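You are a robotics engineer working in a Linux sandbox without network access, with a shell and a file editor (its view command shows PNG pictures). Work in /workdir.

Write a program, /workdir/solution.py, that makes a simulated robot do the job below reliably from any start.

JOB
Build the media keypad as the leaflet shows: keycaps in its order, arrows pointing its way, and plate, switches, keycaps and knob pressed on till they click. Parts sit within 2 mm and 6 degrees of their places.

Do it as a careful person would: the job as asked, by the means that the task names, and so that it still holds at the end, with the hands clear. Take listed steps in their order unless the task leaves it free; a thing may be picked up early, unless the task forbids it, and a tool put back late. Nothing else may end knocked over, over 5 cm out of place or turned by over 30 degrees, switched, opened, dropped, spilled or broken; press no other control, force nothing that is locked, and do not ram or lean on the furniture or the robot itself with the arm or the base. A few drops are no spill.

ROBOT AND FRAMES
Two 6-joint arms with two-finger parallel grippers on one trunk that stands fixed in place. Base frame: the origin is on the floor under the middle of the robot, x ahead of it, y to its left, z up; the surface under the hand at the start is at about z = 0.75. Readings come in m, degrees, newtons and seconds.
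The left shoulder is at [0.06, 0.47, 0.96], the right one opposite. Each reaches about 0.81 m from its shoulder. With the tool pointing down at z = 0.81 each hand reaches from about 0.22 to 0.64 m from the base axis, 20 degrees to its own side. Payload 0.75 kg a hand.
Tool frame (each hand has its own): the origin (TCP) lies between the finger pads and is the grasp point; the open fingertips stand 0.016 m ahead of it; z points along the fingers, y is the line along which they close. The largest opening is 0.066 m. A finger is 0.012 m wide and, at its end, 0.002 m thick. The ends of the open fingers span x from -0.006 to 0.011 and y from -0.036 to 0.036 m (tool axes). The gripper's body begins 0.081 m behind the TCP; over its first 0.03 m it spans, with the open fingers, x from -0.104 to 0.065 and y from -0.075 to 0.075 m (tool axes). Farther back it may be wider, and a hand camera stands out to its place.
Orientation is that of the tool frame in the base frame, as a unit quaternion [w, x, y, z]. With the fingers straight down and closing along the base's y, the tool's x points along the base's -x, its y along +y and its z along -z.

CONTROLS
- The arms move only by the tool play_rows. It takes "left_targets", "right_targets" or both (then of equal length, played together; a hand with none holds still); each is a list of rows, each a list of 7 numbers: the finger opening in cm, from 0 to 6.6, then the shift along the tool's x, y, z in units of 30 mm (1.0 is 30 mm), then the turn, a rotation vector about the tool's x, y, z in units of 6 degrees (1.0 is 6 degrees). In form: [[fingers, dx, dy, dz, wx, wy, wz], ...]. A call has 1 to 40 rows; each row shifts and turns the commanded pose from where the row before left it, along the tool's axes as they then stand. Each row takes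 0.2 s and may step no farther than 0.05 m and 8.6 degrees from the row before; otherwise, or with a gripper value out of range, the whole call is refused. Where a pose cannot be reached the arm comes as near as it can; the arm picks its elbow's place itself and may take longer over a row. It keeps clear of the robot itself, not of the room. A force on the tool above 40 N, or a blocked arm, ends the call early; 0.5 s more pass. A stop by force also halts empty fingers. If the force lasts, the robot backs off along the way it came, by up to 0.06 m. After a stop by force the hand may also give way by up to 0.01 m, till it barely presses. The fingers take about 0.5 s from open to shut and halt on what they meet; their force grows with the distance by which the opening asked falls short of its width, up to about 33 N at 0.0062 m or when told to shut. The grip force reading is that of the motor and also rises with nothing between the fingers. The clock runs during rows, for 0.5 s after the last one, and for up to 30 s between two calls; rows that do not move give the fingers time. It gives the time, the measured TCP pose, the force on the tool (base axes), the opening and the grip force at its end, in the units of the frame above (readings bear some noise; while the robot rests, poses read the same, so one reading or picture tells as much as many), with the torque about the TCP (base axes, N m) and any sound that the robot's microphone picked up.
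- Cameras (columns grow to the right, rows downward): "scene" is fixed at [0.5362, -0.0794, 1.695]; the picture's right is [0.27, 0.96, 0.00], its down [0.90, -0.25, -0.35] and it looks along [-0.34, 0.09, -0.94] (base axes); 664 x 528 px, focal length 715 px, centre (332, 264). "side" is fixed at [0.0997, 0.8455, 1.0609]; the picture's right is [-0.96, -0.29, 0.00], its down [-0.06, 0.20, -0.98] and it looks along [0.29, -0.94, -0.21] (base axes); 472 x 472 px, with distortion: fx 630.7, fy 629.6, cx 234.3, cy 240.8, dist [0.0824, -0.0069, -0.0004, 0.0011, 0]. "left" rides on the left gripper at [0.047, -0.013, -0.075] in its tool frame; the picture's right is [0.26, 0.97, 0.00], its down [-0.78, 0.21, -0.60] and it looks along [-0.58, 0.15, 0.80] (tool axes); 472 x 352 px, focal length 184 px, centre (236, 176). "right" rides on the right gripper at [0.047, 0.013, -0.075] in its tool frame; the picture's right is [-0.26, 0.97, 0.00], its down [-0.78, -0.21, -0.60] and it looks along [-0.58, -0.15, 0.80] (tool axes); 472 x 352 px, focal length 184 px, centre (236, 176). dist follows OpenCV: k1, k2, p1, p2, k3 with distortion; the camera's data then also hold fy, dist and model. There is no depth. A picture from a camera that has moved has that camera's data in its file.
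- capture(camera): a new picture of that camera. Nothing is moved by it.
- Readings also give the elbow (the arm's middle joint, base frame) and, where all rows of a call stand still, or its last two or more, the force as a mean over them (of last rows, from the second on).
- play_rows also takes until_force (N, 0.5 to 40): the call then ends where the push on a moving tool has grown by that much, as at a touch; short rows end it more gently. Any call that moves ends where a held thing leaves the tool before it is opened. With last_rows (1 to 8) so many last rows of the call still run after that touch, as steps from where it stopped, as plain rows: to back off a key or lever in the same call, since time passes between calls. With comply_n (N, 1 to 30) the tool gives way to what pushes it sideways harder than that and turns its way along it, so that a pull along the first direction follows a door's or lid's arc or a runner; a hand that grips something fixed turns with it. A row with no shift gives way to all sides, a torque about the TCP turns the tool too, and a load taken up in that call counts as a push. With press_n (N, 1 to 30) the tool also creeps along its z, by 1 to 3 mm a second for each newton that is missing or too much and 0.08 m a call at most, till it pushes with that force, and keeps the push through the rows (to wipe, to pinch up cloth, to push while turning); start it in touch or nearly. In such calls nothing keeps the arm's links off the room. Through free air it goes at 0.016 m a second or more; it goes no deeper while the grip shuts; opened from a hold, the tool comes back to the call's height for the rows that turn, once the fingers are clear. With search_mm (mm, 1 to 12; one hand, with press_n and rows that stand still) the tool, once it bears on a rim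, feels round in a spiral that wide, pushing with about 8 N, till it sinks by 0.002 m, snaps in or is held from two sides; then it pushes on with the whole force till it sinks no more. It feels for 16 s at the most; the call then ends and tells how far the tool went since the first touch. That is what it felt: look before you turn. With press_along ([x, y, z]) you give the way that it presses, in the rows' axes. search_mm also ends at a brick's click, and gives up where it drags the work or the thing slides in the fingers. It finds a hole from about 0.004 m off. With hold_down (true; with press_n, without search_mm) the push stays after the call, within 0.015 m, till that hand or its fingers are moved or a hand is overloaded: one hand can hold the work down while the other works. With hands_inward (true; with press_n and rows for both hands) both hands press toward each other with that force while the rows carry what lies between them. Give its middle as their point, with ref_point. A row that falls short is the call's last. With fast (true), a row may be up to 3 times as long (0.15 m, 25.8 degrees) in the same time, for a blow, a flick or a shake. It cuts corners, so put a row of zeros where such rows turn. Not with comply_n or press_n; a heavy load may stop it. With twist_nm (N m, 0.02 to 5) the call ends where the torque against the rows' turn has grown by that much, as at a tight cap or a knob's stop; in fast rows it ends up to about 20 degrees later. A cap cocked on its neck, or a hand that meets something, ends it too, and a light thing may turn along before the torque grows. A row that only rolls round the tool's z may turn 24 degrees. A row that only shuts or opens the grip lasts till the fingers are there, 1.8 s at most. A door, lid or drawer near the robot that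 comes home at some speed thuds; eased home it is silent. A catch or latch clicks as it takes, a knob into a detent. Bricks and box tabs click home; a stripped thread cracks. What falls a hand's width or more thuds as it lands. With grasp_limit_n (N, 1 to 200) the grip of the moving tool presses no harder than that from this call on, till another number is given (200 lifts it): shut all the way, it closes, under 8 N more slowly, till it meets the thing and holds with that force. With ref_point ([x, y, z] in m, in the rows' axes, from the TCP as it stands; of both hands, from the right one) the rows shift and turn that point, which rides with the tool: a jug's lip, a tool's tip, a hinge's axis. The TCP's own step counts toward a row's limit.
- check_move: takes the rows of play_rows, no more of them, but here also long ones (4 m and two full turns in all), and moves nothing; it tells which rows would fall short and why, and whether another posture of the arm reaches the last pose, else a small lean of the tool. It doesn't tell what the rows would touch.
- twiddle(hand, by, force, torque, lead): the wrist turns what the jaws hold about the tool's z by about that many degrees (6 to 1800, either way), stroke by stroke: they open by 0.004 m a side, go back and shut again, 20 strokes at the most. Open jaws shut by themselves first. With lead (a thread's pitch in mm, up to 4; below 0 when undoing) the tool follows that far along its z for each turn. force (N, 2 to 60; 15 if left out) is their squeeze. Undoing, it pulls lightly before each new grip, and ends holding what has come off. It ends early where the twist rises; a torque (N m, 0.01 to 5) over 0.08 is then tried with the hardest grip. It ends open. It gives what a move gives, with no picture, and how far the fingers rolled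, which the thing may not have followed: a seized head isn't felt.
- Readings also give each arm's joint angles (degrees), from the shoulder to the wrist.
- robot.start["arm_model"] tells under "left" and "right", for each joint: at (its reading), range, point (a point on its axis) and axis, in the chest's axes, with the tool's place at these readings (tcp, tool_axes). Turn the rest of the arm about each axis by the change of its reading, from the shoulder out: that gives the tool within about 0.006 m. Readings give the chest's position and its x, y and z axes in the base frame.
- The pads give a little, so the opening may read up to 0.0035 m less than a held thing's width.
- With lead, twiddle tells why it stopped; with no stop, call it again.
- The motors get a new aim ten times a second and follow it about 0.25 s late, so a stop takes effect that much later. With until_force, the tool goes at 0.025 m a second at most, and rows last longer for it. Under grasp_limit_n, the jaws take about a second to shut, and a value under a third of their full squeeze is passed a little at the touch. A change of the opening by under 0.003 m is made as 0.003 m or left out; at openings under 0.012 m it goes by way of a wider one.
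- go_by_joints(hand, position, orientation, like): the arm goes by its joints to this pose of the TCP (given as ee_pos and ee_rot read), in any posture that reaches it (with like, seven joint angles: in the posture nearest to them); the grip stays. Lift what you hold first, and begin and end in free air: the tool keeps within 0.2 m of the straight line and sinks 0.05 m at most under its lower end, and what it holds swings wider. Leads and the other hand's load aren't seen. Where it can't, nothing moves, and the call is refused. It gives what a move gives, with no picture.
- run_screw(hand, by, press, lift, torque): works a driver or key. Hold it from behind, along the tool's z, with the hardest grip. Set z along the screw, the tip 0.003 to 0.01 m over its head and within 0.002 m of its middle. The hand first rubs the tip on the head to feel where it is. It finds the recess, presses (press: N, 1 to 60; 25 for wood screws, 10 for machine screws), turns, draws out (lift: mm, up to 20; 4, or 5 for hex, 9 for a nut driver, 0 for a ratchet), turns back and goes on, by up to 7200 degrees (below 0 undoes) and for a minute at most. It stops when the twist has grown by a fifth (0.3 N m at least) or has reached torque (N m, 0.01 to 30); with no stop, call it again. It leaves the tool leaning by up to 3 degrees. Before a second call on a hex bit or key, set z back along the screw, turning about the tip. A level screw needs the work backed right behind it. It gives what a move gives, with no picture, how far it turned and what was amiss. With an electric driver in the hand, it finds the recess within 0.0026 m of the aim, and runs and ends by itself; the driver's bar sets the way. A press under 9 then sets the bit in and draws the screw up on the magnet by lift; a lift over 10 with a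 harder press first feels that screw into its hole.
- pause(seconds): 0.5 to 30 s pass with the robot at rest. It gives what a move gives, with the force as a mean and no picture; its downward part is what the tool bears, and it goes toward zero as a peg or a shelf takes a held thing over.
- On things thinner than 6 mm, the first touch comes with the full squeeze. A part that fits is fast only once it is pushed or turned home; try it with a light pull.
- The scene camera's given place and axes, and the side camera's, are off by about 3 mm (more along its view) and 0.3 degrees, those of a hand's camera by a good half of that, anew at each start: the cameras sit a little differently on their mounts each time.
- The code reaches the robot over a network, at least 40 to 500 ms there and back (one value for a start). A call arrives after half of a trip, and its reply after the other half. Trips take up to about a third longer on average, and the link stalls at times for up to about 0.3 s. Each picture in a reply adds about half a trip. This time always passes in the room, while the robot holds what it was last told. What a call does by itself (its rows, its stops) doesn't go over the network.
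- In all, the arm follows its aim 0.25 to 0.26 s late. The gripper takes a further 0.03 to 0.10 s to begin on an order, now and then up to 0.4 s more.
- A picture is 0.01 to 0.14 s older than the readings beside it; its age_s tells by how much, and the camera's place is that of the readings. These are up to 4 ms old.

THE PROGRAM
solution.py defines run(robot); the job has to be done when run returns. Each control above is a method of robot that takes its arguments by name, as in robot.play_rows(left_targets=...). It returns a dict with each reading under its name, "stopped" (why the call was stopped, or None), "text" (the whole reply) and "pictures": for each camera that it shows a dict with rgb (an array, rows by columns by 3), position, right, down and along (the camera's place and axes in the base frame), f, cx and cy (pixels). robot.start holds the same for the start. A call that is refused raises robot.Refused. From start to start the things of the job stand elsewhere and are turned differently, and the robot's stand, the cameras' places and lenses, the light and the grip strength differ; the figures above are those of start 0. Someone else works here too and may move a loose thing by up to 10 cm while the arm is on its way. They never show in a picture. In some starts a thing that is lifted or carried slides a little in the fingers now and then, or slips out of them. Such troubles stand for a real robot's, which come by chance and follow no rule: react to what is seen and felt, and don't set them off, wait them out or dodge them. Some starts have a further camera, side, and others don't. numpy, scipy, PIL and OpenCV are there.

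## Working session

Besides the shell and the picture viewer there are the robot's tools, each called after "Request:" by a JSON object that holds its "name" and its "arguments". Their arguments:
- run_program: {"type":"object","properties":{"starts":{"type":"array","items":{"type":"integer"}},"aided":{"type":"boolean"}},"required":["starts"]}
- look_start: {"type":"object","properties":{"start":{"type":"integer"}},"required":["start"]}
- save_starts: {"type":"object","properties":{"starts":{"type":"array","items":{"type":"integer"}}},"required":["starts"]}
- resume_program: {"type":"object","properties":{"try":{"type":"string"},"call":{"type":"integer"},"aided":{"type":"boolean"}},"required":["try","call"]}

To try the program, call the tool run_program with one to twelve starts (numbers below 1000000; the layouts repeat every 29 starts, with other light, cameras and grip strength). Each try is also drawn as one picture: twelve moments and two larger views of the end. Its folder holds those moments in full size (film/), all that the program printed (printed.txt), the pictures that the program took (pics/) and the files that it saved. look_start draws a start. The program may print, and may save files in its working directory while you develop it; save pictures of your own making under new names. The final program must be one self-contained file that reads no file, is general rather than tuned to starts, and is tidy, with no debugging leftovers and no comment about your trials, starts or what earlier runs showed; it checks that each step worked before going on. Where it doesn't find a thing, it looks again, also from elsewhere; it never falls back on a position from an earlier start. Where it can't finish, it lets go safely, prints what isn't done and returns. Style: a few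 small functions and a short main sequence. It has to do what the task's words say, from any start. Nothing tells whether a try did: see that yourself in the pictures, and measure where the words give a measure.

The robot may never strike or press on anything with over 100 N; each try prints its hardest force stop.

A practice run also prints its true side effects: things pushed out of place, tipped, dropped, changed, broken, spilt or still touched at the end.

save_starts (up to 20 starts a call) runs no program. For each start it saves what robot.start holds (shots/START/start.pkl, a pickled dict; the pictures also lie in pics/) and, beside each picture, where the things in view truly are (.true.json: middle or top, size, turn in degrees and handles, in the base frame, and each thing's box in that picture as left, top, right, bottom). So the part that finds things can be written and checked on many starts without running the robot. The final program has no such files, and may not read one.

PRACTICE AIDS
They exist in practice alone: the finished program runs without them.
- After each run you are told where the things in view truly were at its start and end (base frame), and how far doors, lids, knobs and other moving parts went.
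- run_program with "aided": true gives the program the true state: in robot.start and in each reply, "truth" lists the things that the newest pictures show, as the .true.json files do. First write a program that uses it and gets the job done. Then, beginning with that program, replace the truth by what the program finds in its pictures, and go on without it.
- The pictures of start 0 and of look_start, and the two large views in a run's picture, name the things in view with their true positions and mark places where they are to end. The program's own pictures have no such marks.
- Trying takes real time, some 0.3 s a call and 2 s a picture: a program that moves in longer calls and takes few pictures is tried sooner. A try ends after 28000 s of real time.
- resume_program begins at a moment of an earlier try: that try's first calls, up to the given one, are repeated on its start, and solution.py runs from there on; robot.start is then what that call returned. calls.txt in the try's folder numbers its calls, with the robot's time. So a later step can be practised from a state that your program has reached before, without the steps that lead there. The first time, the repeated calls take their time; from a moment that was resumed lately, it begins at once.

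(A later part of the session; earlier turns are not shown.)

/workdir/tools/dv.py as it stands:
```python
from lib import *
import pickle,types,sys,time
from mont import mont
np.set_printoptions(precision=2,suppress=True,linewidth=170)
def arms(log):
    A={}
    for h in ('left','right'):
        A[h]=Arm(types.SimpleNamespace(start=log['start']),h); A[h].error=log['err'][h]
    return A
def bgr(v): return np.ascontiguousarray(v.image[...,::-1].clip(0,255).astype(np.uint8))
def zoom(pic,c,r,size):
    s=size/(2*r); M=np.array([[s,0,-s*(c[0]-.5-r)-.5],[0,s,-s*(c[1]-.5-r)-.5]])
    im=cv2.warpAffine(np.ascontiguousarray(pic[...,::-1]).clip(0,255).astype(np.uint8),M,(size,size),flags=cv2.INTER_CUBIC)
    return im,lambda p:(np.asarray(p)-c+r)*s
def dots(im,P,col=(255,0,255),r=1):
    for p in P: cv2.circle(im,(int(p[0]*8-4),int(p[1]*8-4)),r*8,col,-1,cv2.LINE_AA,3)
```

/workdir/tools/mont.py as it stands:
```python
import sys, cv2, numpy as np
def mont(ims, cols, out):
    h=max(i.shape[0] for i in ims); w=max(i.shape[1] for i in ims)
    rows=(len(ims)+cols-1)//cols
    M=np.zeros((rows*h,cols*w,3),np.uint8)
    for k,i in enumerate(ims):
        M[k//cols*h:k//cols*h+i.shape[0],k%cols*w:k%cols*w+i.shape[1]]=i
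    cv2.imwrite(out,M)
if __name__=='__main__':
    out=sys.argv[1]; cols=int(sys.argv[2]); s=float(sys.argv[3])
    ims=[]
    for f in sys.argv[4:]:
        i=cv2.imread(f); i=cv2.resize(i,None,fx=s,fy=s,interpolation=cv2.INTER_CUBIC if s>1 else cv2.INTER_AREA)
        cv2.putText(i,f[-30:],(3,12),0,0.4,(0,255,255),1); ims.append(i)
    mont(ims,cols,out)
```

```bash
cd /workdir && cat src/h_parts.py src/i_bench.py
```

```text
# ---------------------------------------------------------------- recognising small parts

def to_segment(points, a, b):
    """The squared distance from the segment between a and b."""
    x, y, (dx, dy) = points[..., 0] - a[0], points[..., 1] - a[1], b - a
    share = np.clip((x * dx + y * dy) / (dx * dx + dy * dy + 1e-9), 0, 1)
    return (x - share * dx) ** 2 + (y - share * dy) ** 2


def find_paints(view, board):
    """Notes for each pixel how likely it shows each of PAINTS, and any thing at all. The mat sets the white balance."""
    level = np.log(view.image + 5)
    hue = level[..., ::2] - level[..., 1:2]
    spots = view.project(carry(board, at_height(np.mgrid[-285:286:5, -95:96:5].reshape(2, -1).T, 0)))
    on_mat = sample(hue, spots)[(sample(view.open, spots) > 0.99) & (sample(view.image, spots).max(1) < 245)]
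    mat = MINT
    for spread in (0.15, 0.08, 0.04):
        weights = np.exp(-((on_mat - mat) ** 2).sum(1) / spread ** 2 / 2)
        mat = (weights @ on_mat + 1e-3 * MINT) / (weights.sum() + 1e-3)
    hue -= (mat - MINT).astype(np.float32)
    depth = np.linalg.norm(hue, axis=2)
    misfit = [to_segment(hue, 0.55 * np.float32(full), 4 * np.float32(full)) / (0.04 + 0.14 * depth) ** 2 for full in HUES.values()]
    misfit += [(depth / 0.065) ** 2, np.minimum(to_segment(hue, MINT, WOOD), to_segment(hue, WOOD, PLYWOOD)) / 0.05 ** 2]
    *hues, grey, ground = np.exp(-np.minimum(misfit, 50) / 2).astype(np.float32)
    light = level.mean(2)
    light -= cv2.blur(light * ground, (45, 45)) / (cv2.blur(ground, (45, 45)) + 1e-9)
    pale, dark, lit = 1 / (1 + np.exp([-5 * (light + 0.8), 6 * (light + 0.5), -8 * (light + 0.65)]))
    scale = view.open / (sum(hues) + grey + ground + 0.03)
    view.shares = np.dstack([*hues, grey * pale, grey * dark + ground * (1 - lit), ground * lit]) * scale[..., None]
    view.cover = (sum(hues) + grey) * scale


def likeness(views, skin, poses):
    """For each pose, the area (mm² a view) on which the pictures show the part's paints rather than the ground."""
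    total = 0
    for view in views:
        placed = (inv(view.pose) @ poses).astype(np.float32)
        facing = np.maximum(-np.einsum("ni,nij->nj", unit(placed[:, :3, 3]), placed[:, :3, :3]) @ skin[:, 3:6].T, 0)
        rows, columns, count = view.shares.shape
        column, row = np.moveaxis(view.pixels(carry(placed, skin[:, :3])).astype(np.int32), -1, 0)
        cell = (row.clip(0, rows - 1) * columns + column.clip(0, columns - 1)) * count
        total += (facing * (view.shares.take(cell + skin[:, 6].astype(int)) - view.shares.take(cell + count - 1))).sum(1)
    return total / len(views)


def off_board(board, points):
    """How far (mm) the points lie outside the board's outline."""
    return (abs(carry(inv(board), points)[..., :2]) / MM - [295, 105]).max(-1)


def floor_under(board, points):
    return np.where(off_board(board, points) < 2, MAT_Z, TABLE_Z)


def lying(kind, board, rest, guesses):
    """Poses of a part that rests at this tilt, for rows of x, y, yaw and lean about x and y."""
    points = guesses[:, :3] * [1, 1, 0]
    poses = turn(guesses[:, [3, 4, 2]] * [1, 1, 0]) @ about(Z, guesses[:, 2]) @ about(Y, rest * DEG)
    poses[:, :3, 3] = points - poses[:, :3, 2] * kind.middle * MM
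    poses[:, 2, 3] = floor_under(board, points) - rotate(poses, kind.corners)[..., 2].min(1)
    return poses


def search(views, board, point, kind, rest, leaning, random):
    """The likeliest pose near the point for a part that lies at this tilt, or leans from there."""
    skin = kind.skin[::4] * [1, 1, 1, 4, 4, 4, 1]
    spread = np.array([5 * MM, 5 * MM, 2, 0.45 * leaning, 0.45 * leaning])
    best = np.array([[*point[:2], 0, 0, 0]])
    for count, keep in ((600, 24), (300, 12), (200, 8), (150, 5), (100, 1)):
        guesses = np.vstack([best, np.resize(best, (count, 5)) + random.normal(size=(count, 5)) * spread])
        poses = lying(kind, board, rest, guesses)
        in_edge = abs(off_board(board, centre(kind, poses)) - 4) < 2 - leaning
        scores = likeness(views, skin, poses) - 0.5 * (gap(guesses, point) / MM) ** 2
        scores -= 999 * (in_edge | (np.hypot(*guesses[:, 3:].T) > 55 * DEG))
        best = guesses[np.argsort(-scores)[:keep]]
        spread = np.minimum(spread * 0.55, [2 * MM, 2 * MM, 0.3, 0.2, 0.2])
    return lying(kind, board, rest, best)[0]


def centre(kind, pose):
    return carry(pose, kind.middle * MM * Z)


def mark_contrast(views, kind, poses):
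    """For each pose, how clearly (-1 to 1) the pictures show the mark on the part's top."""
    top = kind.skin[(kind.skin[:, 5] > 0) & (kind.skin[:, 3] == 0) & (kind.skin[:, 4] == 0)]
    mark = top[:, 6] != top[0, 6]
    total, weight = np.zeros(len(poses)), 0.5
    for view in views if mark.any() else ():
        pixels = view.project(carry(poses, top[:, :3]))
        light = np.log(sample(view.image, pixels) + 5).mean(2)
        step = (light[:, mark].mean(1) - light[:, ~mark].mean(1)) * (1 if PAINTS[int(top[mark][0, 6])] == "white" else -1)
        facing = np.clip(unit(view.pose[:3, 3] - poses[0, :3, 3]) @ poses[0, :3, 2] - 0.3, 0, 1) * sample(view.open, pixels).mean() ** 4
        total, weight = total + facing * np.tanh(2.5 * (step - 0.22)), weight + facing
    return total / weight


def fit_part(views, kind, guess, leaning):
    """Refines the pose by the part's edges; gives a score for how well it explains the pictures, and the pose."""
    spread = (1.5, 1.5, 1, 6, 6, 6) if leaning else (1.5, 1.5, 0.4, 1, 1, 6)
    pose, _ = refine(views, kind.edges, guess, spread, (4, 3, 2), shift(centre(kind, guess)))
    if kind.turns == 1:
        turned = pose @ about(Z, np.arange(4) * np.pi / 2)
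        pose = turned[np.argmax(mark_contrast(views, kind, turned))]
    pose, quality = refine(views, kind.edges, pose, spread, (2, 1.5), shift(centre(kind, pose)))
    looks = likeness(views, kind.skin, pose[None]) / 700 + 0.2 * mark_contrast(views, kind, pose[None])
    return quality + looks[0] - 0.17 * leaning + 0.05 * upright(pose) - 0.07 * (kind is SWITCH), pose


def upright(pose):
    return tilt_of(pose) < 15 * DEG


def readings(views, board, point, kinds):
    """What may lie at the point: rows of score, kind and pose, the best first."""
    paints = np.mean([paints_at(view, point + np.mgrid[-8:9:2, -8:9:2, 0:1].reshape(3, -1).T * MM) for view in views], 0)
    found, random = [], np.random.default_rng(0)
    for kind in kinds:
        for rest, leaning in 2 * [(rest, False) for rest in kind.rests] + 3 * [(0, True), (0, True), (kind.rests[-1], True)]:
            if resemblance(kind, paints) > 0.3:
                score, pose = fit_part(views, kind, search(views, board, point, kind, rest, leaning, random), leaning)
                found.append((score, kind, pose))
    return sorted(found, key=lambda reading: -reading[0])


def paints_at(view, points):
    column, row = view.project(points).astype(int).clip(0, np.array(view.open.shape[::-1]) - 1).T
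    return view.shares[row, column].mean(0)


def resemblance(kind, paints):
    """How well (0 to 1) a mix of paints suits this kind of part."""
    own = np.bincount(kind.skin[:, 6].astype(int), minlength=len(PAINTS)) / len(kind.skin)
    return np.sqrt(own * paints / (paints[:-1].sum() + 1e-3)).sum()


# ---------------------------------------------------------------- what lies where

@dataclass(eq=False)
class Big:
    """One of the three long parts. Its frame lies in the middle of its underside."""
    name: str
    edges: np.ndarray
    width: float
    top: float
    hold: float             # the height of the fingertips on it
    pose: np.ndarray = None
    height: float = 8       # over the mat


@dataclass(eq=False)
class Thing:
    """A loose small part; its kind and pose are known once it has been looked at closely."""
    point: np.ndarray
    paints: np.ndarray
    kind: Kind = None
    pose: np.ndarray = None

    def block(self):
        if self.pose is None:
            return shift(self.point), disc(21), 9
        corners = carry(self.pose, self.kind.corners) / MM
        return np.eye(4), cv2.convexHull(corners[:, :2].astype(np.float32))[:, 0], corners[:, 2].max()


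class Bench:
    """The robot's two arms, and what it knows of the things before it."""

    def __init__(self, robot):
        self.robot = robot
        self.arms = self.left, self.right = Arm(robot, "left"), Arm(robot, "right")
        self.circuit, self.plate = Big("circuit board", CIRCUIT_EDGES, 40, 20, -3.5), Big("plate", PLATE_EDGES, 46, 22, 0.3)
        self.case = Big("case", CASE_EDGES, 46, 25, 4, height=0)
        self.big, self.loose = [self.circuit, self.plate, self.case], []
        self.random = np.random.default_rng(0)

    def relief(self, without=None, fixed_only=False):
        blocks = [(self.board, oblong(590, 210), 0), (self.board, oblong(190, 28, 165, -55), 6.2),
                  (np.eye(4), oblong(346, 2000), 838),                          # the robot's stand
                  (self.leaflet, oblong(1200, 300, 0, 178), 25),                # tools beside the leaflet
                  (self.leaflet, oblong(300, 300, -470, -60), 40)]              # the dish
        blocks += [(self.board, oblong(7, 32, x, y), 8) for x in (-245, -145) for y in (-45, 45)]
        blocks += [(part.pose, oblong(160, 46), part.top) for part in self.big if part is not without]
        blocks += [thing.block() for thing in self.loose if thing is not without and not fixed_only]
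        return Relief(self.board, self.leaflet, blocks)

    def sort_out(self, view):
        """Keeps only those paints of the view that lie over the bare mat or table."""
        pixels = np.stack(np.meshgrid(*[np.arange(size) + 0.5 for size in view.open.shape[::-1]]), -1)
        x, y, _ = np.moveaxis(carry(inv(self.leaflet), view.hits(pixels, TABLE_Z)) / MM, -1, 0)
        bare = (x > -295) & (x < 358) & (y > -265) & (y < np.where(abs(x) < 216, -1, 25))
        fixed = self.relief(fixed_only=True)
        for level in (MAT_Z + 2 * MM, MAT_Z + 12 * MM, MAT_Z + 24 * MM, MAT_Z + 40 * MM):
            points = view.hits(pixels, level)
            bare &= (fixed.tops(points, [2])[0] < level) | (points[..., 0] < 0.18)
        find_paints(view, self.board)
        view.shares[..., :-1] *= bare[..., None]
        view.cover = np.clip(2.5 * view.cover - 1.25, 0, 1) * bare
        return view

    def note_loose(self, view, steepest=42 * DEG):
        """Brings the list of loose parts up to date with what this view shows."""
        steep = lambda point: unit(view.pose[:3, 3] - point)[2] > np.cos(steepest)
        patch = np.mgrid[-4:5:2, -4:5:2, 0:1].reshape(3, -1).T * MM
        self.sort_out(view)
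        self.loose = [thing for thing in self.loose
                      if not (steep(thing.point) and paints_at(view, thing.point + patch)[-1] > 0.9)]
        frame = self.board @ shift([20 * MM, 0, 5 * MM])
        cover, grid = top_view(view, view.cover, frame, (0.36, 0.17), 1.5 * MM)
        cover = cv2.GaussianBlur(cover, (0, 0), 3)
        cover -= np.maximum(*[cv2.morphologyEx(cover, cv2.MORPH_OPEN, np.ones(line)) for line in ((1, 41), (41, 1))])
        for peak in sorted(peaks(cover, 4, 0.23), key=lambda peak: -cover[peak]):
            point = carry(frame, [*grid[peak], 0])
            paints = paints_at(view, point + patch)
            point = view.hits(view.project(point), floor_under(self.board, point) + 6 * MM)
            if steep(point) and all(gap(point, thing.point) > 13 * MM for thing in self.loose):
                self.loose.append(Thing(point, paints))
        return view

    def note_big(self, view):
        """Finds the long parts: the circuit board by its colour, the others by their edges."""
        find_paints(view, self.board)
        rack = carry(self.board, [0.165, -0.055, 0])
        rough = [pose for pose in find_oblongs(view, self.board) if gap(pose[:3, 3], rack) > 30 * MM]
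        green = lambda pose, x, y: paints_at(view, carry(pose, np.mgrid[x, y, 10:11].reshape(3, -1).T * MM))[PAINTS.index("green")]
        for part in self.big:
            fits = [refine([view], part.edges, pose @ flat(0, 0, part.height * MM, yaw), (3, 3, 0.1, 0.1, 0.1, 2), (4, 3, 2, 1.5))
                    for pose in rough for yaw in (0, np.pi)
                    if (green(pose, slice(-70, 70), slice(-15, 15)) > 0.3) == (part is self.circuit)]
            if not fits:
                raise Trouble(f"the {part.name} is not to be seen")
            part.pose, _ = max(fits, key=lambda fit: fit[1] - green(raised(fit[0], -8), slice(46, 58), slice(-6, 6)))
            rough = [pose for pose in rough if gap(pose[:3, 3], part.pose[:3, 3]) > 30 * MM]

    def scene(self):
        return View(self.robot.capture(camera="scene")["pictures"]["scene"])

    def park(self, *arms):
        for arm in arms:
            if gap(arm.pose[:3, 3], parking(arm)[:3, 3]) > 50 * MM:
                travel(arm, parking(arm), self.relief())

    def use(self, arm):
        """Takes the other arm out of this one's way."""
        self.park(self.left if arm is self.right else self.right)
        return arm

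    def survey(self):
        self.park(*self.arms)
        view = self.scene()
        self.note_big(view)
        self.loose = []
        self.note_loose(view, 70 * DEG)

    def get_ready(self):
        for arm in self.arms:
            arm.swing(arm.joints_for(parking(arm)))
        view = self.scene()
        self.board, quality = find_board(view)
        self.leaflet = find_leaflet(view, self.board)
        self.note_big(view)
        self.note_loose(view, 70 * DEG)
        for arm in (self.right, self.left):
            calibrate(self.use(arm), self.board, [(part.edges, part.pose) for part in self.big])
```

```bash
cd /workdir && cat src/j_plan.py src/k_handle.py src/l_build.py
```

```text
# ---------------------------------------------------------------- choosing grasps

APPROACH = 30               # mm along the fingers
REGRASP = 10                # the cost of setting a part down and taking it anew
HALF_TURNS = about(Z, np.array([0, np.pi]))
YAWS, LEANS, SLANTS = np.arange(0, 360, 30), np.arange(-50, 51, 5), np.arange(0, 360, 5)


def gripping(height, slant=0.0, depth=0.0, x=0.0):
    """The tool's pose in a part's frame, its tips `depth` past the point at this height."""
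    return pointing_down(np.array([x, 0, height]) * MM, 0, slant) @ shift(depth * MM * Z - FINGERTIP)


def opening(kind):
    return (kind.width + 8) * MM


def strain(arm, poses):
    """How awkward these poses are for the arm; infinite where it cannot come and go."""
    q = np.array([arm.joints_for(each) for each in (poses, backed(poses, APPROACH), raised(poses, 25))])
    slack = np.minimum(q - LOWEST, HIGHEST - q).min(0) / DEG
    cost = 4 * np.exp(-slack.clip(0) / [2, 2, 10, 10, 5, 4]).sum(-1) + 8 * (1 + poses[..., 2, 2])
    return np.where((slack > 0).all(-1) & (poses[..., 2, 2] < -0.5), cost, np.inf)


def effort(arm, poses, relief, width):
    """The strain of these poses, plus a cost for how near the hand comes to other things."""
    cost = strain(arm, poses)
    room = relief.room(carry(poses[cost < np.inf], hand_points(width)))
    cost[cost < np.inf] += np.where(room < -2, np.inf, 16 * np.exp(-room / 2))
    return cost


def free_spots(bench, relief):
    """Clear places on the mat, spread out from where both hands reach."""
    points = carry(bench.board, at_height(np.mgrid[-270:271:6, -78:79:6].reshape(2, -1).T, 0))
    room = relief.room(points[:, None] + at_height(disc(26, corners=8), 1))
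    order = np.argsort(abs(points[:, 1]) + abs(points[:, 0] - 0.33) / 2 - room * 0.01)
    spots = []
    for point in points[order][room[order] >= 5]:
        if all(gap(point, spot) > 25 * MM for spot in spots):
            spots.append(point)
    return np.array(spots[:30])


class Regrasps:
    """The cheapest ways of getting a held part upright into the left hand by setting it down and taking it anew.

    A grasp's slant is the angle between the fingers and the part's own down, about the line along which they close.
    """

    def __init__(self, bench, kind, relief):
        self.spots = free_spots(bench, relief)
        poses = shift(self.spots)[:, None, None] @ about(Z, YAWS * DEG)[:, None] @ gripping(4.5, LEANS * DEG)
        self.efforts = np.array([effort(arm, poses, relief, opening(kind)) for arm in bench.arms])     # arm, spot, yaw, lean
        straight = np.max([np.roll(self.efforts[0, :, :, len(LEANS) // 2], 3 * i, 1) for i in range(4)], 0)
        self.holding = np.full((2, len(SLANTS)), np.inf)                                              # arm, slant
        for _ in range(4):
            self.letting_go = np.full((len(SLANTS), *straight.shape), np.inf)                          # tilt, spot, yaw
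            for rest in kind.rests:
                taking = [(self.efforts + self.holding[:, None, None, np.round((LEANS - tilt) / 5).astype(int) % 72]).min((0, 3))
                          for tilt in (rest, -rest)]
                lying_so = np.minimum(taking[0], np.roll(taking[1], 6, 1))
                if rest in (0, 180):
                    lying_so = np.minimum(lying_so, np.roll(lying_so, 3, 1))
                if rest == 0:
                    lying_so = np.minimum(lying_so, straight)
                for tilt, cost in ((rest, lying_so), (-rest, np.roll(lying_so, 6, 1))):
                    topple = (wrap(SLANTS - tilt, 360) / (8 if rest else 14)) ** 4
                    self.letting_go = np.minimum(self.letting_go, REGRASP + cost + topple[:, None, None])
            self.holding = np.array([[self.placings(hand, slant).min() for slant in SLANTS] for hand in (0, 1)])

    def placings(self, hand, slant):
        """The whole cost by spot, yaw and lean at which this hand may set the part down."""
        return self.efforts[hand] + np.moveaxis(self.letting_go[np.round((LEANS - slant) / 5).astype(int) % 72], 0, -1)

    def best_placing(self, hand, slant):
        costs = self.placings(hand, slant)
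        spot, yaw, lean = np.unravel_index(np.argmin(costs), costs.shape)
        return pointing_down(self.spots[spot], YAWS[yaw] * DEG, LEANS[lean] * DEG)


def choose_grasp(bench, thing, seat):
    """The arm and the grasp with which to take the part, and whether it can go to its seat in that grasp."""
    kind, relief = thing.kind, bench.relief(without=thing)
    turns = about(Z, np.linspace(0, 2 * np.pi, max(4, kind.turns), endpoint=False))
    fitting = strain(bench.left, seat @ HALF_TURNS @ gripping(kind.hold))
    grasps = turns @ gripping(kind.hold)
    costs = effort(bench.left, thing.pose @ grasps, relief, opening(kind))
    costs += [fitting[0], np.inf, fitting[1], np.inf] if kind.turns == 1 else fitting.min()
    options = [(costs - fitting.min(), bench.left, grasps, True)]
    if options[0][0].min() > REGRASP:
        grasps = turns[:, None] @ gripping(kind.middle, SLANTS * DEG, kind.middle - 4.5)
        for arm, onward in zip(bench.arms, Regrasps(bench, kind, relief).holding):
            costs = effort(arm, thing.pose @ grasps, relief, opening(kind)) + onward
            options.append((costs.ravel(), arm, grasps.reshape(-1, 4, 4), False))
    costs, arm, grasps, ready = min(options, key=lambda option: option[0].min())
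    if costs.min() == np.inf:
        raise Trouble(f"no hand can get at the {kind.name}")
    return arm, grasps[np.argmin(costs)], ready


# ---------------------------------------------------------------- looking at small parts and moving them

def look_closely(bench, arm, point, earlier):
    """A close view of the point, from another side than the earlier views."""
    relief = bench.relief()
    yaw, lean = np.mgrid[0:360:15, -40:41:20].reshape(2, -1) * DEG
    poses = pointing_down(point, yaw, lean) @ shift(np.array([-8, 0, -50]) * MM)
    sights = unit((poses @ arm.true_mount())[:, :3, 3] - point)
    cost = abs(arm.joints_for(poses) - arm.joints).max(1) + 100 * ~arm.reaches(poses)
    cost -= relief.room(carry(raised(poses, -10), hand_points(45 * MM)))
    cost += 8 * np.maximum(0, np.arccos(sights[:, 2]) - (45 if earlier else 25) * DEG)
    for view in earlier:
        cost += 8 * np.maximum(0, 35 * DEG - np.arccos(np.clip(sights @ unit(view.pose[:3, 3] - point), -1, 1)))
    arm.grip = 45 * MM
    travel(arm, poses[np.argmin(cost)], relief)
    return bench.note_loose(arm.look())


def inspect(bench, thing):
    """Finds out what the thing is and how it lies, or strikes it from the list."""
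    left, right = [gap(thing.point, arm.shoulder) for arm in bench.arms]
    arm = bench.use(bench.left if left < max(0.58, right) else bench.right)
    views = [look_closely(bench, arm, thing.point, [])]
    while thing in bench.loose and len(views) < 4:
        views.append(look_closely(bench, arm, thing.point, views))
        found = readings(views, bench.board, thing.point, [thing.kind] if thing.kind else KINDS)
        if not found or found[0][0] < 0.25:
            break
        (score, kind, pose), *others = found
        rivals = [rival for rival, other, lie in others if other is not kind or lie[:3, 2] @ pose[:3, 2] < 0.95]
        if len(views) == 4 or score > max(rivals, default=0) + 0.1:
            thing.kind, thing.pose, thing.point = kind, pose, centre(kind, pose)
            return
    bench.loose = [other for other in bench.loose if other is not thing]


def look_over_table(bench, arm):
    """Searches this arm's part of the table with its hand camera."""
    for x, y in itertools.product((-250, -120, 10, 140) if arm is bench.left else (310, 180), (-100, 90)):
        point = carry(bench.board, np.array([x, y, 0]) * MM)
        out = (point - arm.shoulder) * [1, 1, 0]
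        goal = pointing_down(point, np.arctan2(out[1], out[0]) + np.pi * (y < 0), 0) @ shift(-0.1 * Z)
        if arm.reaches(goal):
            travel(bench.use(arm), goal, bench.relief())
            bench.note_loose(arm.look())


def find(bench, kind):
    """A loose part of this kind whose pose is known."""
    for search_again in (bench.survey, lambda: look_over_table(bench, bench.left), lambda: look_over_table(bench, bench.right), None):
        while True:
            likely = [thing for thing in bench.loose if thing.kind is kind or not thing.kind and resemblance(kind, thing.paints) > 0.3]
            if not likely:
                break
            thing = max(likely, key=lambda thing: 2 if thing.kind else resemblance(kind, thing.paints))
            if thing.pose is not None:
                return thing
            inspect(bench, thing)
        if search_again:
            search_again()
    raise Trouble(f"no {kind.name} is to be seen")


def check_hold(arm, width, name):
    if not width - 3.6 < arm.width / MM < width + 1.5:
        raise Trouble(f"the {name} is not in the {arm.side} hand as it should be")


def measure_held(arm, view, kind, held):
    """The pose of the held part in the tool frame, from a picture and a guess."""
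    check_hold(arm, kind.width, kind.name)
    pose = arm.pose @ held
    pose, quality = refine([view], kind.edges, pose, (1.5, 0.7, 1, 2, 4, 2), (5, 3, 2, 1.5), moved_to(arm.pose, centre(kind, pose)))
    return inv(arm.pose) @ pose


def pick_up(bench, arm, thing, grasp):
    """Takes the part; gives its pose in the tool frame."""
    kind = thing.kind
    arm.grip = opening(kind) + 10 * MM
    travel(bench.use(arm), backed(thing.pose @ grasp, APPROACH + 5), bench.relief())
    arm.slide(backed(thing.pose @ grasp, APPROACH - 5))
    view = bench.note_loose(arm.look())
    pose, quality = refine([view], kind.edges, thing.pose, (2.5, 2.5, 0.4, 1, 1, 3), (6, 4, 3, 2, 1.5), shift(thing.point))
    thing.pose = None
    if quality < 0.15 or thing not in bench.loose:
        raise Trouble(f"the {kind.name} is no longer where it was")
    arm.set_grip(opening(kind))
    arm.slide(backed(pose @ grasp, 14))
    arm.settle(backed(pose @ grasp, 12), 1.2 * MM)
    arm.slide(pose @ grasp, 4 * MM, touching=True)
    arm.settle(pose @ grasp, MM, 2)
    arm.set_grip(0)
    held = inv(arm.pose) @ pose
    held = shift(-centre(kind, held) * Y) @ held
    check_hold(arm, kind.width, kind.name)
    bench.loose.remove(thing)
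    arm.slide(raised(backed(arm.pose, 10), 20), touching=True)
    return measure_held(arm, arm.look(), kind, held)


def set_down(bench, arm, kind, held):
    """Sets the held part down on a free spot, turned as far toward upright as the hand can."""
    relief = bench.relief()
    slant = np.arctan2(held[0, 2], -held[2, 2]) / DEG
    tool = Regrasps(bench, kind, relief).best_placing(bench.arms.index(arm), slant)
    pose = shift(tool[:3, 3] - centre(kind, tool @ held)) @ tool @ held
    pose[2, 3] += MAT_Z - carry(pose, kind.corners)[:, 2].min()
    goal = pose @ inv(held)
    travel(arm, raised(goal, 25), relief, carry(held, kind.corners))
    arm.slide(raised(goal, 8))
    arm.settle(raised(goal, 4), MM)
    check_hold(arm, kind.width, kind.name)
    arm.slide(goal, 1.5 * MM, touching=True)
    arm.set_grip(opening(kind) + 4 * MM)
    arm.slide(backed(goal, APPROACH), touching=True)
    bench.loose.append(Thing(centre(kind, pose), None, kind))


def fetch(bench, kind, seat):
    """Gets a part of this kind upright into the left hand; gives its pose in the tool frame."""
    for _ in range(7):
        thing = find(bench, kind)
        arm, grasp, ready = choose_grasp(bench, thing, seat)
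        held = pick_up(bench, arm, thing, grasp)
        if ready:
            return held
        set_down(bench, arm, kind, held)
    raise Trouble(f"the {kind.name} would not come upright")


# ---------------------------------------------------------------- building the keypad

CIRCUIT_SEAT, PLATE_SEAT, PLATE_REST, PIN_TOP = 19.2, 20.6, 21.5, 25
ASIDE = np.array([(0, 0), (0, 0), (1, 0), (-1, 0), (0, 1), (0, -1), (1.5, 1), (-1.5, -1), (1.5, -1), (-1.5, 1)]) * MM


def lower(arm, goal, entry):
    """Lowers the held part, which meets its counterpart `entry` mm above the goal; gives how far above it stays."""
    arm.settle(raised(goal, entry + 2.5))
    arm.slide(raised(goal, entry - 2), 1.5 * MM, touching=True)
    arm.slide(raised(goal, -1), 1.5 * MM, touching=True)
    return (arm.pose[2, 3] - goal[2, 3]) / MM


def push_till_click(arm, forces):
    rest, clicks = arm.joints, arm.clicks
    for force in forces:
        if arm.clicks == clicks:
            arm.push(rest, force, 3)
    arm.push(rest, 0)


def press_on(arm, top, width, forces):
    """Presses on this spot with the fingertips, harder and harder till it clicks."""
    poses = top @ HALF_TURNS @ gripping(0)
    goal = poses[np.argmin(strain(arm, poses) + abs(arm.joints_for(poses) - arm.joints).max(1))]
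    arm.set_grip(width)
    arm.slide(raised(goal, 8))
    arm.settle(raised(goal, 5))
    arm.slide(goal, 2 * MM, touching=True)
    push_till_click(arm, forces)
    arm.slide(raised(goal, 20), touching=True)


def measure_big(bench, part, tool):
    """Refines the pose of a long part from a picture of its whole length, with the hand turned as `tool` is."""
    arm = bench.use(bench.left)
    poses = raised(part.pose @ HALF_TURNS @ gripping(22, x=-38), 12)
    poses = np.concatenate([poses @ shift([-back * MM, 0, 0]) for back in (0, 20, 40)])
    arm.grip = 62 * MM
    travel(arm, poses[np.argmin(strain(arm, poses) - 20 * poses[:, :3, 0] @ tool[:3, 0] + [0, 0, 4, 4, 8, 8])], bench.relief())
    part.pose, quality = refine([arm.look()], part.edges, part.pose, (3, 3, 1.5, 0.3, 0.3, 1))
    if quality < 0.3:
        raise Trouble(f"the {part.name} is no longer where it was")


def move_big(bench, part, places, base=None, entry=4):
    """Carries a long part to the handiest of these places, which lie on the part `base` if one is given."""
    arm, relief = bench.left, bench.relief(without=part)
    frame = lambda: base.pose if base else np.eye(4)
    grasps = np.concatenate([HALF_TURNS @ gripping(part.hold, x=x) for x in (0, -15, 15)])
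    costs = effort(arm, part.pose @ grasps, relief, 60 * MM) + abs(grasps[:, 0, 3]) / 0.01
    costs = costs + strain(arm, frame() @ places[:, None] @ grasps)
    if costs.min() == np.inf:
        raise Trouble(f"the left hand cannot get at the {part.name}")
    place, grasp = np.unravel_index(np.argmin(costs), costs.shape)
    place, grasp = places[place], grasps[grasp]
    if base:
        measure_big(bench, base, base.pose @ place @ grasp)
    measure_big(bench, part, part.pose @ grasp)
    arm.slide(raised(part.pose @ grasp, 14))
    arm.settle(part.pose @ grasp, MM)
    arm.set_grip(0)
    check_hold(arm, part.width, part.name)
    held, place = inv(arm.pose) @ part.pose, frame() @ place
    arm.slide(raised(arm.pose, 45), touching=True)
    travel(arm, raised(place @ inv(held), 25), relief, carry(held, at_height(along_outline(oblong(160, 46), 8), 0)))
    for aside in ASIDE:
        arm.slide(raised(place @ inv(held), entry + 7), touching=True)
        check_hold(arm, part.width, part.name)
        pose, quality = refine([arm.look()], part.edges, arm.pose @ held, (2, 1, 1.5, 1, 1.5, 1), (4, 3, 2, 1.5))
        held = inv(arm.pose) @ pose
        goal = place @ shift([*aside, 0]) @ inv(held)
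        if lower(arm, goal, entry) < entry / 2:
            break
    arm.set_grip((part.width + 9) * MM)
    arm.slide(raised(goal, 35), touching=True)
    part.pose = place


def place_case(bench):
    """Draws the case nearer if the left hand could not work on all of it."""
    far = lambda poses: gap(carry(poses, at_height(oblong(110, 1), 0)), bench.left.shoulder).max(-1)
    if far(bench.case.pose) > 0.575:
        x, y, yaw = np.mgrid[-200:100:8, -70:71:8, 0:180:15].reshape(3, -1)
        places = bench.board @ shift(np.c_[x, y, 0 * x] * MM) @ about(Z, yaw * DEG)
        body = carry(places, at_height(np.vstack([along_outline(oblong(160, y), 8) for y in (1, 24, 46)]), 1))
        room = bench.relief(without=bench.case).room(body) - 99 * (off_board(bench.board, body).max(1) > 0)
        cost = np.maximum(far(places) - 0.52, 0) / 0.01 + 16 * np.exp(-room / 3) + gap(places[:, :3, 3], bench.case.pose[:3, 3]) / 0.05
        move_big(bench, bench.case, places[np.argmin(cost)] @ HALF_TURNS)


def fit_circuit_board(bench):
    move_big(bench, bench.circuit, raised(HALF_TURNS, CIRCUIT_SEAT), bench.case, PIN_TOP - CIRCUIT_SEAT)
    bench.big.remove(bench.case)
    bench.circuit.height = CIRCUIT_SEAT


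def fit_plate(bench):
    move_big(bench, bench.plate, raised(HALF_TURNS[:1], PLATE_REST - CIRCUIT_SEAT), bench.circuit, PIN_TOP - PLATE_REST)
    bench.big.remove(bench.circuit)
    bench.plate.height, clicks = PLATE_SEAT, bench.left.clicks
    press_on(bench.left, raised(bench.plate.pose, 5), 28 * MM, (12, 20, 26, 31, 35, 39, 44, 50, 56))
    if bench.left.clicks == clicks:
        raise Trouble("the plate did not click")
    bench.plate.pose = raised(bench.plate.pose, PLATE_SEAT - PLATE_REST)


def insert(bench, kind, x, held):
    """Pushes the held part into its seat till it clicks, trying again a little aside where it catches."""
    arm, plate, clicks = bench.left, bench.plate, bench.left.clicks
    seats = shift(np.array([x, 0, kind.seat]) * MM) @ about(Z, np.arange(kind.turns) * 2 * np.pi / kind.turns)
    poses = seats @ inv(held)
    seat = seats[np.argmin(strain(arm, plate.pose @ poses) + 50 * abs(poses[:, 0, 1]))]
    travel(arm, raised(plate.pose @ seat @ inv(held), kind.entry + 20), bench.relief(without=plate), carry(held, kind.corners))
    for aside in ASIDE:
        arm.slide(raised(plate.pose @ seat @ inv(held), kind.entry + 6), touching=True)
        view = arm.look()
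        held = measure_held(arm, view, kind, held)
        view.hide(carry(inv(arm.true_mount()) @ held, kind.corners))
        plate.pose, quality = refine([view], plate.edges, plate.pose, (2, 2, 0.5, 0.4, 0.4, 1), (5, 3, 2, 1.5))
        goal = plate.pose @ shift([*aside, 0]) @ seat @ inv(held)
        if lower(arm, goal, kind.entry) < kind.entry - 1.5 and arm.clicks == clicks:
            push_till_click(arm, (14, 20, 26, 32))
        if arm.clicks > clicks:
            arm.set_grip(opening(kind) + 4 * MM)
            arm.slide(raised(goal, 22), touching=True)
            return
    raise Trouble(f"the {kind.name} would not go in")


def fit_small(bench, kind, x):
    seat = shift(np.array([x, 0, kind.seat]) * MM)
    insert(bench, kind, x, fetch(bench, kind, bench.plate.pose @ seat))
    own = kind.edges + np.pad(seat[:3, 3], (0, 10))
    covered = (abs(bench.plate.edges[:, :2] - seat[:2, 3]) < (kind.width / 2 + 0.5) * MM).all(1)
    bench.plate.edges = np.vstack([bench.plate.edges[~covered], own[own[:, 2] > 5.1 * MM]])


def run(robot):
    bench = Bench(robot)
    bench.get_ready()
    place_case(bench)
    fit_circuit_board(bench)
    fit_plate(bench)
    for kind, x in [(SWITCH, x) for x in KEY_X] + list(zip(KEYCAPS, KEY_X)) + [(KNOB, KNOB_X)]:
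        fit_small(bench, kind, x)
    bench.park(*bench.arms)
```

```bash
cd /workdir && cat exp/trace.py tools/pics.py tools/build.py; ls tools runs | head -120
```

```text
import pickle, sys, time, traceback, functools
np.set_printoptions(precision=2, suppress=True, linewidth=200)
OUT = open('out.txt', 'w', buffering=1); DEPTH = [0]; PICS = []; MOVES = []; STATE = {}
def say(*a): print(' ' * DEPTH[0], *a, file=OUT)
def fmt(T): return '[%s]' % ' '.join('%.1f' % v for v in np.r_[T[:3, 3] / MM, rotation_vector(T) / DEG])
def brief(v):
    if isinstance(v, (Kind, Big)): return v.name
    if isinstance(v, Arm): return v.side
    if isinstance(v, Thing): return 'Thing(%s %s%s)' % (v.kind and v.kind.name, (v.point / MM).round(), '' if v.pose is None else ' T%d' % (tilt_of(v.pose) / DEG))
    if isinstance(v, np.ndarray): return fmt(v) if v.shape == (4, 4) else str(v.shape)
    if isinstance(v, float): return '%.3f' % v
    if isinstance(v, tuple): return ' '.join(map(brief, v))
    return '' if isinstance(v, (Bench, View, Relief, list)) else str(v)
class Spy:
    def __init__(s, robot): s.r = robot; s.n = 0; s.t = 0; s.truth = None; s.start = robot.start; s.Refused = robot.Refused
    def __getattr__(s, name):
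        def call(**k):
            r = getattr(s.r, name)(**k); s.n += 1; s.t = r.get('time', s.t)
            if name == 'capture': s.truth = r.get('truth'); s.pic = r['pictures'][k['camera']]
            odd = [l for l in r['text'].split('\n') if 'heard' in l or 'short' in l]
            if odd or r.get('stopped'): say('!!', s.n, odd, r.get('stopped'), r.get('left_wrist_force'))
            return r
        return call
def traced(name, owner=None):
    f = getattr(owner, name) if owner else globals()[name]
    @functools.wraps(f)
    def g(*a, **k):
        say('>', name, '#%d t%.0f' % (SPY.n, SPY.t), brief(tuple(x for x in a if not isinstance(x, np.ndarray)))); DEPTH[0] += 1; STATE['tag'] = name
        if name in CHECKPOINTS: checkpoint(a[0])
        try: r = f(*a, **k)
        except Trouble as e:
            if not hasattr(e, 'said'): say('TROUBLE', e); e.said = 1
            raise
        finally: DEPTH[0] -= 1
        if r is not None: say('<', name, brief(r))
        elif name == 'inspect': say('<', brief(a[1]), a[1] in a[0].loose)
        return r
    setattr(owner, name, g) if owner else globals().__setitem__(name, g)
CHECKPOINTS = ('fit_small', 'fit_plate', 'fit_circuit_board')
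def checkpoint(b):
    idx = lambda k: KINDS.index(k) if k else None
    pickle.dump(dict(arms=[{k: v for k, v in vars(a).items() if k != 'robot'} for a in b.arms], board=b.board, leaflet=b.leaflet,
        parts=[vars(p) for p in (b.circuit, b.plate, b.case)], big=[p.name for p in b.big], loose=[(t.point, t.paints, idx(t.kind), t.pose) for t in b.loose]), open('ck%d.pkl' % SPY.n, 'wb'))
def restore(robot, name):
    S = pickle.load(open('/workdir/runs/' + name, 'rb')); b = Bench.__new__(Bench); b.robot = robot; b.random = np.random.default_rng(0)
    b.arms = b.left, b.right = Arm.__new__(Arm), Arm.__new__(Arm)
    for a, d in zip(b.arms, S['arms']): vars(a).update(d); a.robot = robot; a.read(robot.start)
    b.board, b.leaflet = S['board'], S['leaflet']; parts = b.circuit, b.plate, b.case = [Big(**d) for d in S['parts']]; b.big = [p for p in parts if p.name in S['big']]
    b.loose = [Thing(p, q, None if k is None else KINDS[k], T) for p, q, k, T in S['loose']]
    return b
for n in 'inspect look_over_table pick_up set_down choose_grasp measure_big move_big press_on lower place_case fit_circuit_board fit_plate insert fit_small calibrate recover'.split():
    if n in globals(): traced(n)
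traced('survey', Bench)
refine_ = refine
def refine(views, edges, guess, spread, reaches=(8, 6, 4, 3, 2, 1.5), frame=None):
    pose, q = refine_(views, edges, guess, spread, reaches, frame); who = sys._getframe(1).f_code.co_name
    if who not in ('fit_part', '<listcomp>', 'note_big'):
        say(who, 'pic%d q%.2f' % (len(PICS) - 1, q), fmt(inv(guess) @ pose)); PICS[-1][6].append((edges, guess, pose))
    return pose, q
readings_ = readings
def readings(views, *a):
    r = readings_(views, *a); say('pic%d' % (len(PICS) - 1), ' | '.join('%s %.2f T%d' % (k.name[:6], s, tilt_of(p) / DEG) for s, k, p in r[:5]))
    if r: PICS[-1][6].append((r[0][1].edges, r[0][2], r[0][2]))
    return r
look_ = Arm.look
def look(a):
    v = look_(a); PICS.append((STATE.get('tag'), SPY.pic, v.pose, a.pose, a.width, SPY.truth, [], a.side)); return v
Arm.look = look
slide_ = Arm.slide
def slide(a, goal, step=15 * MM, touching=False, **k):
    before, aim0, lead = a.joints, a.aim, a.lead.copy(); slide_(a, goal, step, touching, **k); MOVES.append((a.side, SPY.n, STATE['tag'], touching, before, aim0, a.joints_for(goal), a.aim, a.joints, lead, a.force, a.width))
    if touching and step < 5 * MM: say('slide', fmt(inv(goal) @ a.pose), 'F', a.force)
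Arm.slide = slide
settle_ = Arm.settle
def settle(a, goal, *r):
    n = SPY.n; settle_(a, goal, *r); say('settle', SPY.n - n, fmt(inv(goal) @ a.pose))
Arm.settle = settle
push_ = Arm.push
def push(a, rest, force, rows=4):
    push_(a, rest, force, rows); say('push', force, fmt(inv(a.true_pose(rest)) @ a.pose), 'F', a.force)
Arm.push = push
grip_ = Arm.set_grip
def set_grip(a, width, **k):
    grip_(a, width, **k)
    if width == 0: say('width', a.width)
Arm.set_grip = set_grip
main_ = run
def run(robot):
    global SPY
    SPY = Spy(robot)
    try: globals().get('main', main_)(SPY)
    except Trouble as e: print(e)
    except Exception: say(traceback.format_exc()); print(traceback.format_exc().strip().split('\n')[-1])
    say('end #%d t%.0f cpu %.0f pics %d' % (SPY.n, SPY.t, time.process_time(), len(PICS)))
    pickle.dump(PICS, open('pics.pkl', 'wb')); pickle.dump(MOVES, open('moves.pkl', 'wb'))
from dv import *
import glob
# run tags scale cols [crop radius]
d=glob.glob(f'/workdir/runs/{sys.argv[1]}*')[0]
P=pickle.load(open(d+'/pics.pkl','rb')); tags=sys.argv[2].split(','); ims=[]; k=float(sys.argv[3])
for i,(tag,pic,C,T,w,truth,fits,side) in enumerate(P):
    if tag in tags or str(i) in tags or tags==['all'] or any('-' in t and int(t.split('-')[0])<=i<=int(t.split('-')[1]) for t in tags):
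        im=255*(pic['rgb']/255.)**.8; v=View(pic,C)
        if len(sys.argv)>5:
            c=v.project(fits[0][2][:3,3] if fits and np.ptp(fits[0][0][:,0])<.05 else carry(T,[0.005,0,.035])); r=int(sys.argv[5]); im,f=zoom(im,c,r,int(2*r*k))
        else: im=cv2.resize(im[...,::-1].astype(np.uint8),None,fx=k,fy=k,interpolation=cv2.INTER_CUBIC); f=lambda p:p*k
        for e,g,p in fits: dots(im,f(seen_edges(v,e,inv(C)@p)[1]),(255,0,255),1)
        cv2.putText(im,f'{i} {tag} {side[0]}',(3,14),0,.45,(0,255,255),1); ims.append(im)
mont(ims,int(sys.argv[4]),'/workdir/tmp/a.png')
import sys,glob
src=''.join(open(f).read() for f in sorted(glob.glob('/workdir/src/*.py')))
open('/workdir/tools/lib.py','w').write(src)
if len(sys.argv)>1 and sys.argv[1]!='-':
    src+='\n\n'+''.join(open(f).read()+'\n' for f in sys.argv[1:])
open('/workdir/solution.py','w').write(src)
runs:
003_start0
004_start0
005_start0
005_start11
005_start12
006_start11
007_start11
008_start11
009_start0
010_start21
011_start11
011_start17
011_start21
011_start4
012_start11
012_start17
012_start21
013_start11
014_start11
015_start11
016_start11
017_start11
018_start11
019_start11
020_start11
021_start11
022_start11
023_start11
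024_start11
025_start31
025_start49
026_start29
026_start33
026_start34
026_start36
026_start39
026_start41
026_start42
026_start51
026_start53
026_start55
027_start16
027_start8
028_start16
028_start8
029_start16
029_start19
029_start21
029_start8

tools:
__pycache__
build.py
cam.py
crop.py
dev1.py
dev2.py
dev3.py
ds.py
dv.py
edge.py
kin.py
last.sh
lib.py
mont.py
pics.py
sc.py
t_awk.py
t_big.py
t_cal.py
t_close.py
t_col.py
t_fing.py
t_geo.py
t_geo2.py
t_grav.py
t_over.py
t_over2.py
t_pcb.py
t_plan.py
t_rank.py
t_rec.py
t_res.py
t_sh.py
t_st.py
t_sur.py
t_sur2.py
t_sym.py
t_tab.py
t_x.py
truth.py
```

```bash
cd /workdir && cat tools/dv.py tools/t_x.py; sed -n '/fit_small/,$p' runs/029_start16/out.txt | head -70
```

```text
from lib import *
import pickle,types,sys,time
from mont import mont
np.set_printoptions(precision=2,suppress=True,linewidth=170)
def arms(log):
    A={}
    for h in ('left','right'):
        A[h]=Arm(types.SimpleNamespace(start=log['start']),h); A[h].error=log['err'][h]
    return A
def bgr(v): return np.ascontiguousarray(v.image[...,::-1].clip(0,255).astype(np.uint8))
def zoom(pic,c,r,size):
    s=size/(2*r); M=np.array([[s,0,-s*(c[0]-.5-r)-.5],[0,s,-s*(c[1]-.5-r)-.5]])
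    im=cv2.warpAffine(np.ascontiguousarray(pic[...,::-1]).clip(0,255).astype(np.uint8),M,(size,size),flags=cv2.INTER_CUBIC)
    return im,lambda p:(np.asarray(p)-c+r)*s
def dots(im,P,col=(255,0,255),r=1):
    for p in P: cv2.circle(im,(int(p[0]*8-4),int(p[1]*8-4)),r*8,col,-1,cv2.LINE_AA,3)
from dv import *
import glob
for run in sys.argv[1:]:
  d=glob.glob(f'/workdir/runs/{run}*')[0]
  for i,(tag,pic,C,T,w,truth,fits,side) in enumerate(pickle.load(open(d+'/pics.pkl','rb'))):
    for e,g,p in fits[:1]:
        c=p[:3,3]; near=[t for t in truth if gap(t['centre'],c)<.025 and (t['size'][0]>.1)==(np.ptp(e[:,0])>.05)]
        if near and i<30:
            t=max(near,key=lambda t:t['centre'][2]); print(i,tag,t['name'],t['tilt'],'est tilt %.0f'%(tilt_of(p)/DEG),'truth-est',(np.r_[t['centre'][:2],t['foot_top_z'][0]]-c)/MM,'in tool',carry(inv(T),t['centre'])/MM,w)
 > fit_small #95 t118  switch -54.100
  > inspect #95 t118  Thing(None [439.  85. 767.])
   pic7 white  1.10 T0 | white  1.09 T0 | white  0.92 T1 | white  0.92 T0 | white  0.92 T1
  < Thing(white keycap [438.  84. 766.] T0) True
  > inspect #99 t123  Thing(None [372. 110. 767.])
   pic9 switch 0.62 T0 | switch 0.62 T0 | switch 0.47 T1 | switch 0.47 T1 | switch 0.47 T1
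  < Thing(switch [370. 107. 767.] T0) True
  > choose_grasp #103 t129  Thing(switch [370. 107. 767.] T0)
  < choose_grasp left [0.0 3.5 23.0 -127.3 127.3 0.0] True
  > pick_up #103 t129  left Thing(switch [370. 107. 767.] T0)
   pick_up pic10 q0.24 [-0.2 -1.3 0.0 -0.1 -0.1 0.4]
   settle 1 [-0.2 -0.1 1.7 0.1 -0.2 0.0]
   slide [1.0 -0.5 0.0 0.2 0.0 -0.3] F [-0.1 -1.2  3.3]
   settle 1 [0.1 0.7 -0.0 -0.1 0.0 -0.1]
   width 0.0144
   measure_held pic11 q0.23 [-0.1 -0.1 0.1 0.5 0.2 -0.3]
  < pick_up [3.2 0.1 22.6 -127.6 126.6 -0.8]
  > insert #114 t146  switch -54.100
   measure_held pic12 q0.29 [0.1 0.3 0.5 5.0 0.0 0.2]
   insert pic12 q0.58 [0.2 -0.8 0.4 -0.0 -0.2 0.1]
   > lower #117 t152 left 5
    settle 5 [-0.2 -0.1 0.3 0.0 0.0 0.3]
    slide [-0.3 0.7 -2.1 -0.2 -0.0 0.1] F [-0.6  0.1  8.9]
    slide [0.2 0.9 -5.7 -0.2 -0.0 0.1] F [-2.   1.  15.2]
   < lower 4.735
   measure_held pic13 q0.34 [-0.1 0.1 0.4 1.0 0.1 -0.3]
   insert pic13 q0.68 [-0.4 -0.0 -0.2 -0.1 0.1 -0.0]
   > lower #126 t161 left 5
    settle 2 [-0.5 0.0 0.0 0.0 0.2 0.2]
    slide [0.3 -0.6 -2.4 0.0 0.0 0.1] F [-1.3  1.4  9.8]
    slide [0.9 -0.4 -5.1 0.0 0.2 0.1] F [-3.4  1.5 16.7]
   < lower 4.169
   measure_held pic14 q0.39 [0.0 -0.2 0.0 -0.5 0.1 0.1]
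   insert pic14 q0.70 [0.3 -0.3 -0.1 -0.1 0.0 0.0]
   > lower #132 t167 left 5
    settle 3 [0.0 0.1 0.1 0.2 0.1 -0.0]
    slide [-0.1 1.5 -1.3 -0.2 0.1 0.1] F [0.8 0.3 9.7]
    slide [0.4 1.6 -5.3 -0.2 0.1 -0.0] F [-1.4  3.6 21.6]
   < lower 4.259
   measure_held pic15 q0.35 [0.1 -0.2 0.2 -0.6 -0.2 0.6]
   insert pic15 q0.70 [0.1 0.5 0.2 -0.1 -0.0 -0.0]
   > lower #139 t174 left 5
    settle 5 [-1.1 0.9 -0.5 -0.2 -0.2 -0.1]
    slide [-0.6 1.3 -1.5 -0.3 -0.2 -0.6] F [ 2.3 -2.3 11.3]
    slide [-0.3 1.4 -5.2 -0.4 -0.1 -0.3] F [-1.2  1.4 19.9]
   < lower 4.191
   measure_held pic16 q0.39 [-0.1 0.1 0.0 0.3 0.1 -0.1]
   insert pic16 q0.72 [-0.4 -0.4 0.2 -0.0 -0.0 -0.1]
   > lower #148 t183 left 5
    settle 5 [-0.1 -0.1 0.1 0.0 -0.1 -0.0]
    slide [0.9 -0.2 -0.9 -0.3 -0.1 0.1] F [0.  0.6 8.2]
    slide [1.0 0.1 -4.8 -0.1 0.1 0.1] F [-7.2  8.3 16.9]
   < lower 3.840
   measure_held pic17 q0.35 [0.0 -0.0 0.1 0.0 0.1 0.1]
   insert pic17 q0.72 [0.4 0.5 -0.4 -0.1 0.0 0.1]
   > lower #157 t192 left 5
    settle 3 [0.5 0.1 -0.1 0.1 0.2 0.2]
    slide [0.3 -0.4 -1.6 0.1 0.0 0.2] F [-0.1 -0.3  7.1]
    slide [0.8 -0.3 -5.5 -0.1 -0.1 0.2] F [-1.   0.7 18.5]
   < lower 4.577
   measure_held pic18 q0.42 [0.2 0.7 -0.6 2.2 -0.5 0.7]
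   insert pic18 q0.73 [-0.4 -0.6 -0.0 -0.1 0.1 -0.1]
   > lower #164 t199 left 5
    settle 5 [-1.0 0.6 -0.5 0.1 -0.0 -0.2]
    slide [0.3 0.1 -1.0 0.2 0.1 -0.0] F [ 0.3 -1.1  5.8]
    slide [0.9 0.2 -4.9 0.2 0.1 -0.0] F [-1.2  2.4 14.1]
   < lower 3.962
   measure_held pic19 q0.38 [-0.2 -0.2 0.0 -0.8 0.2 -0.5]
   insert pic19 q0.75 [0.5 1.0 0.3 -0.0 -0.1 0.1]
   > lower #173 t207 left 5
```

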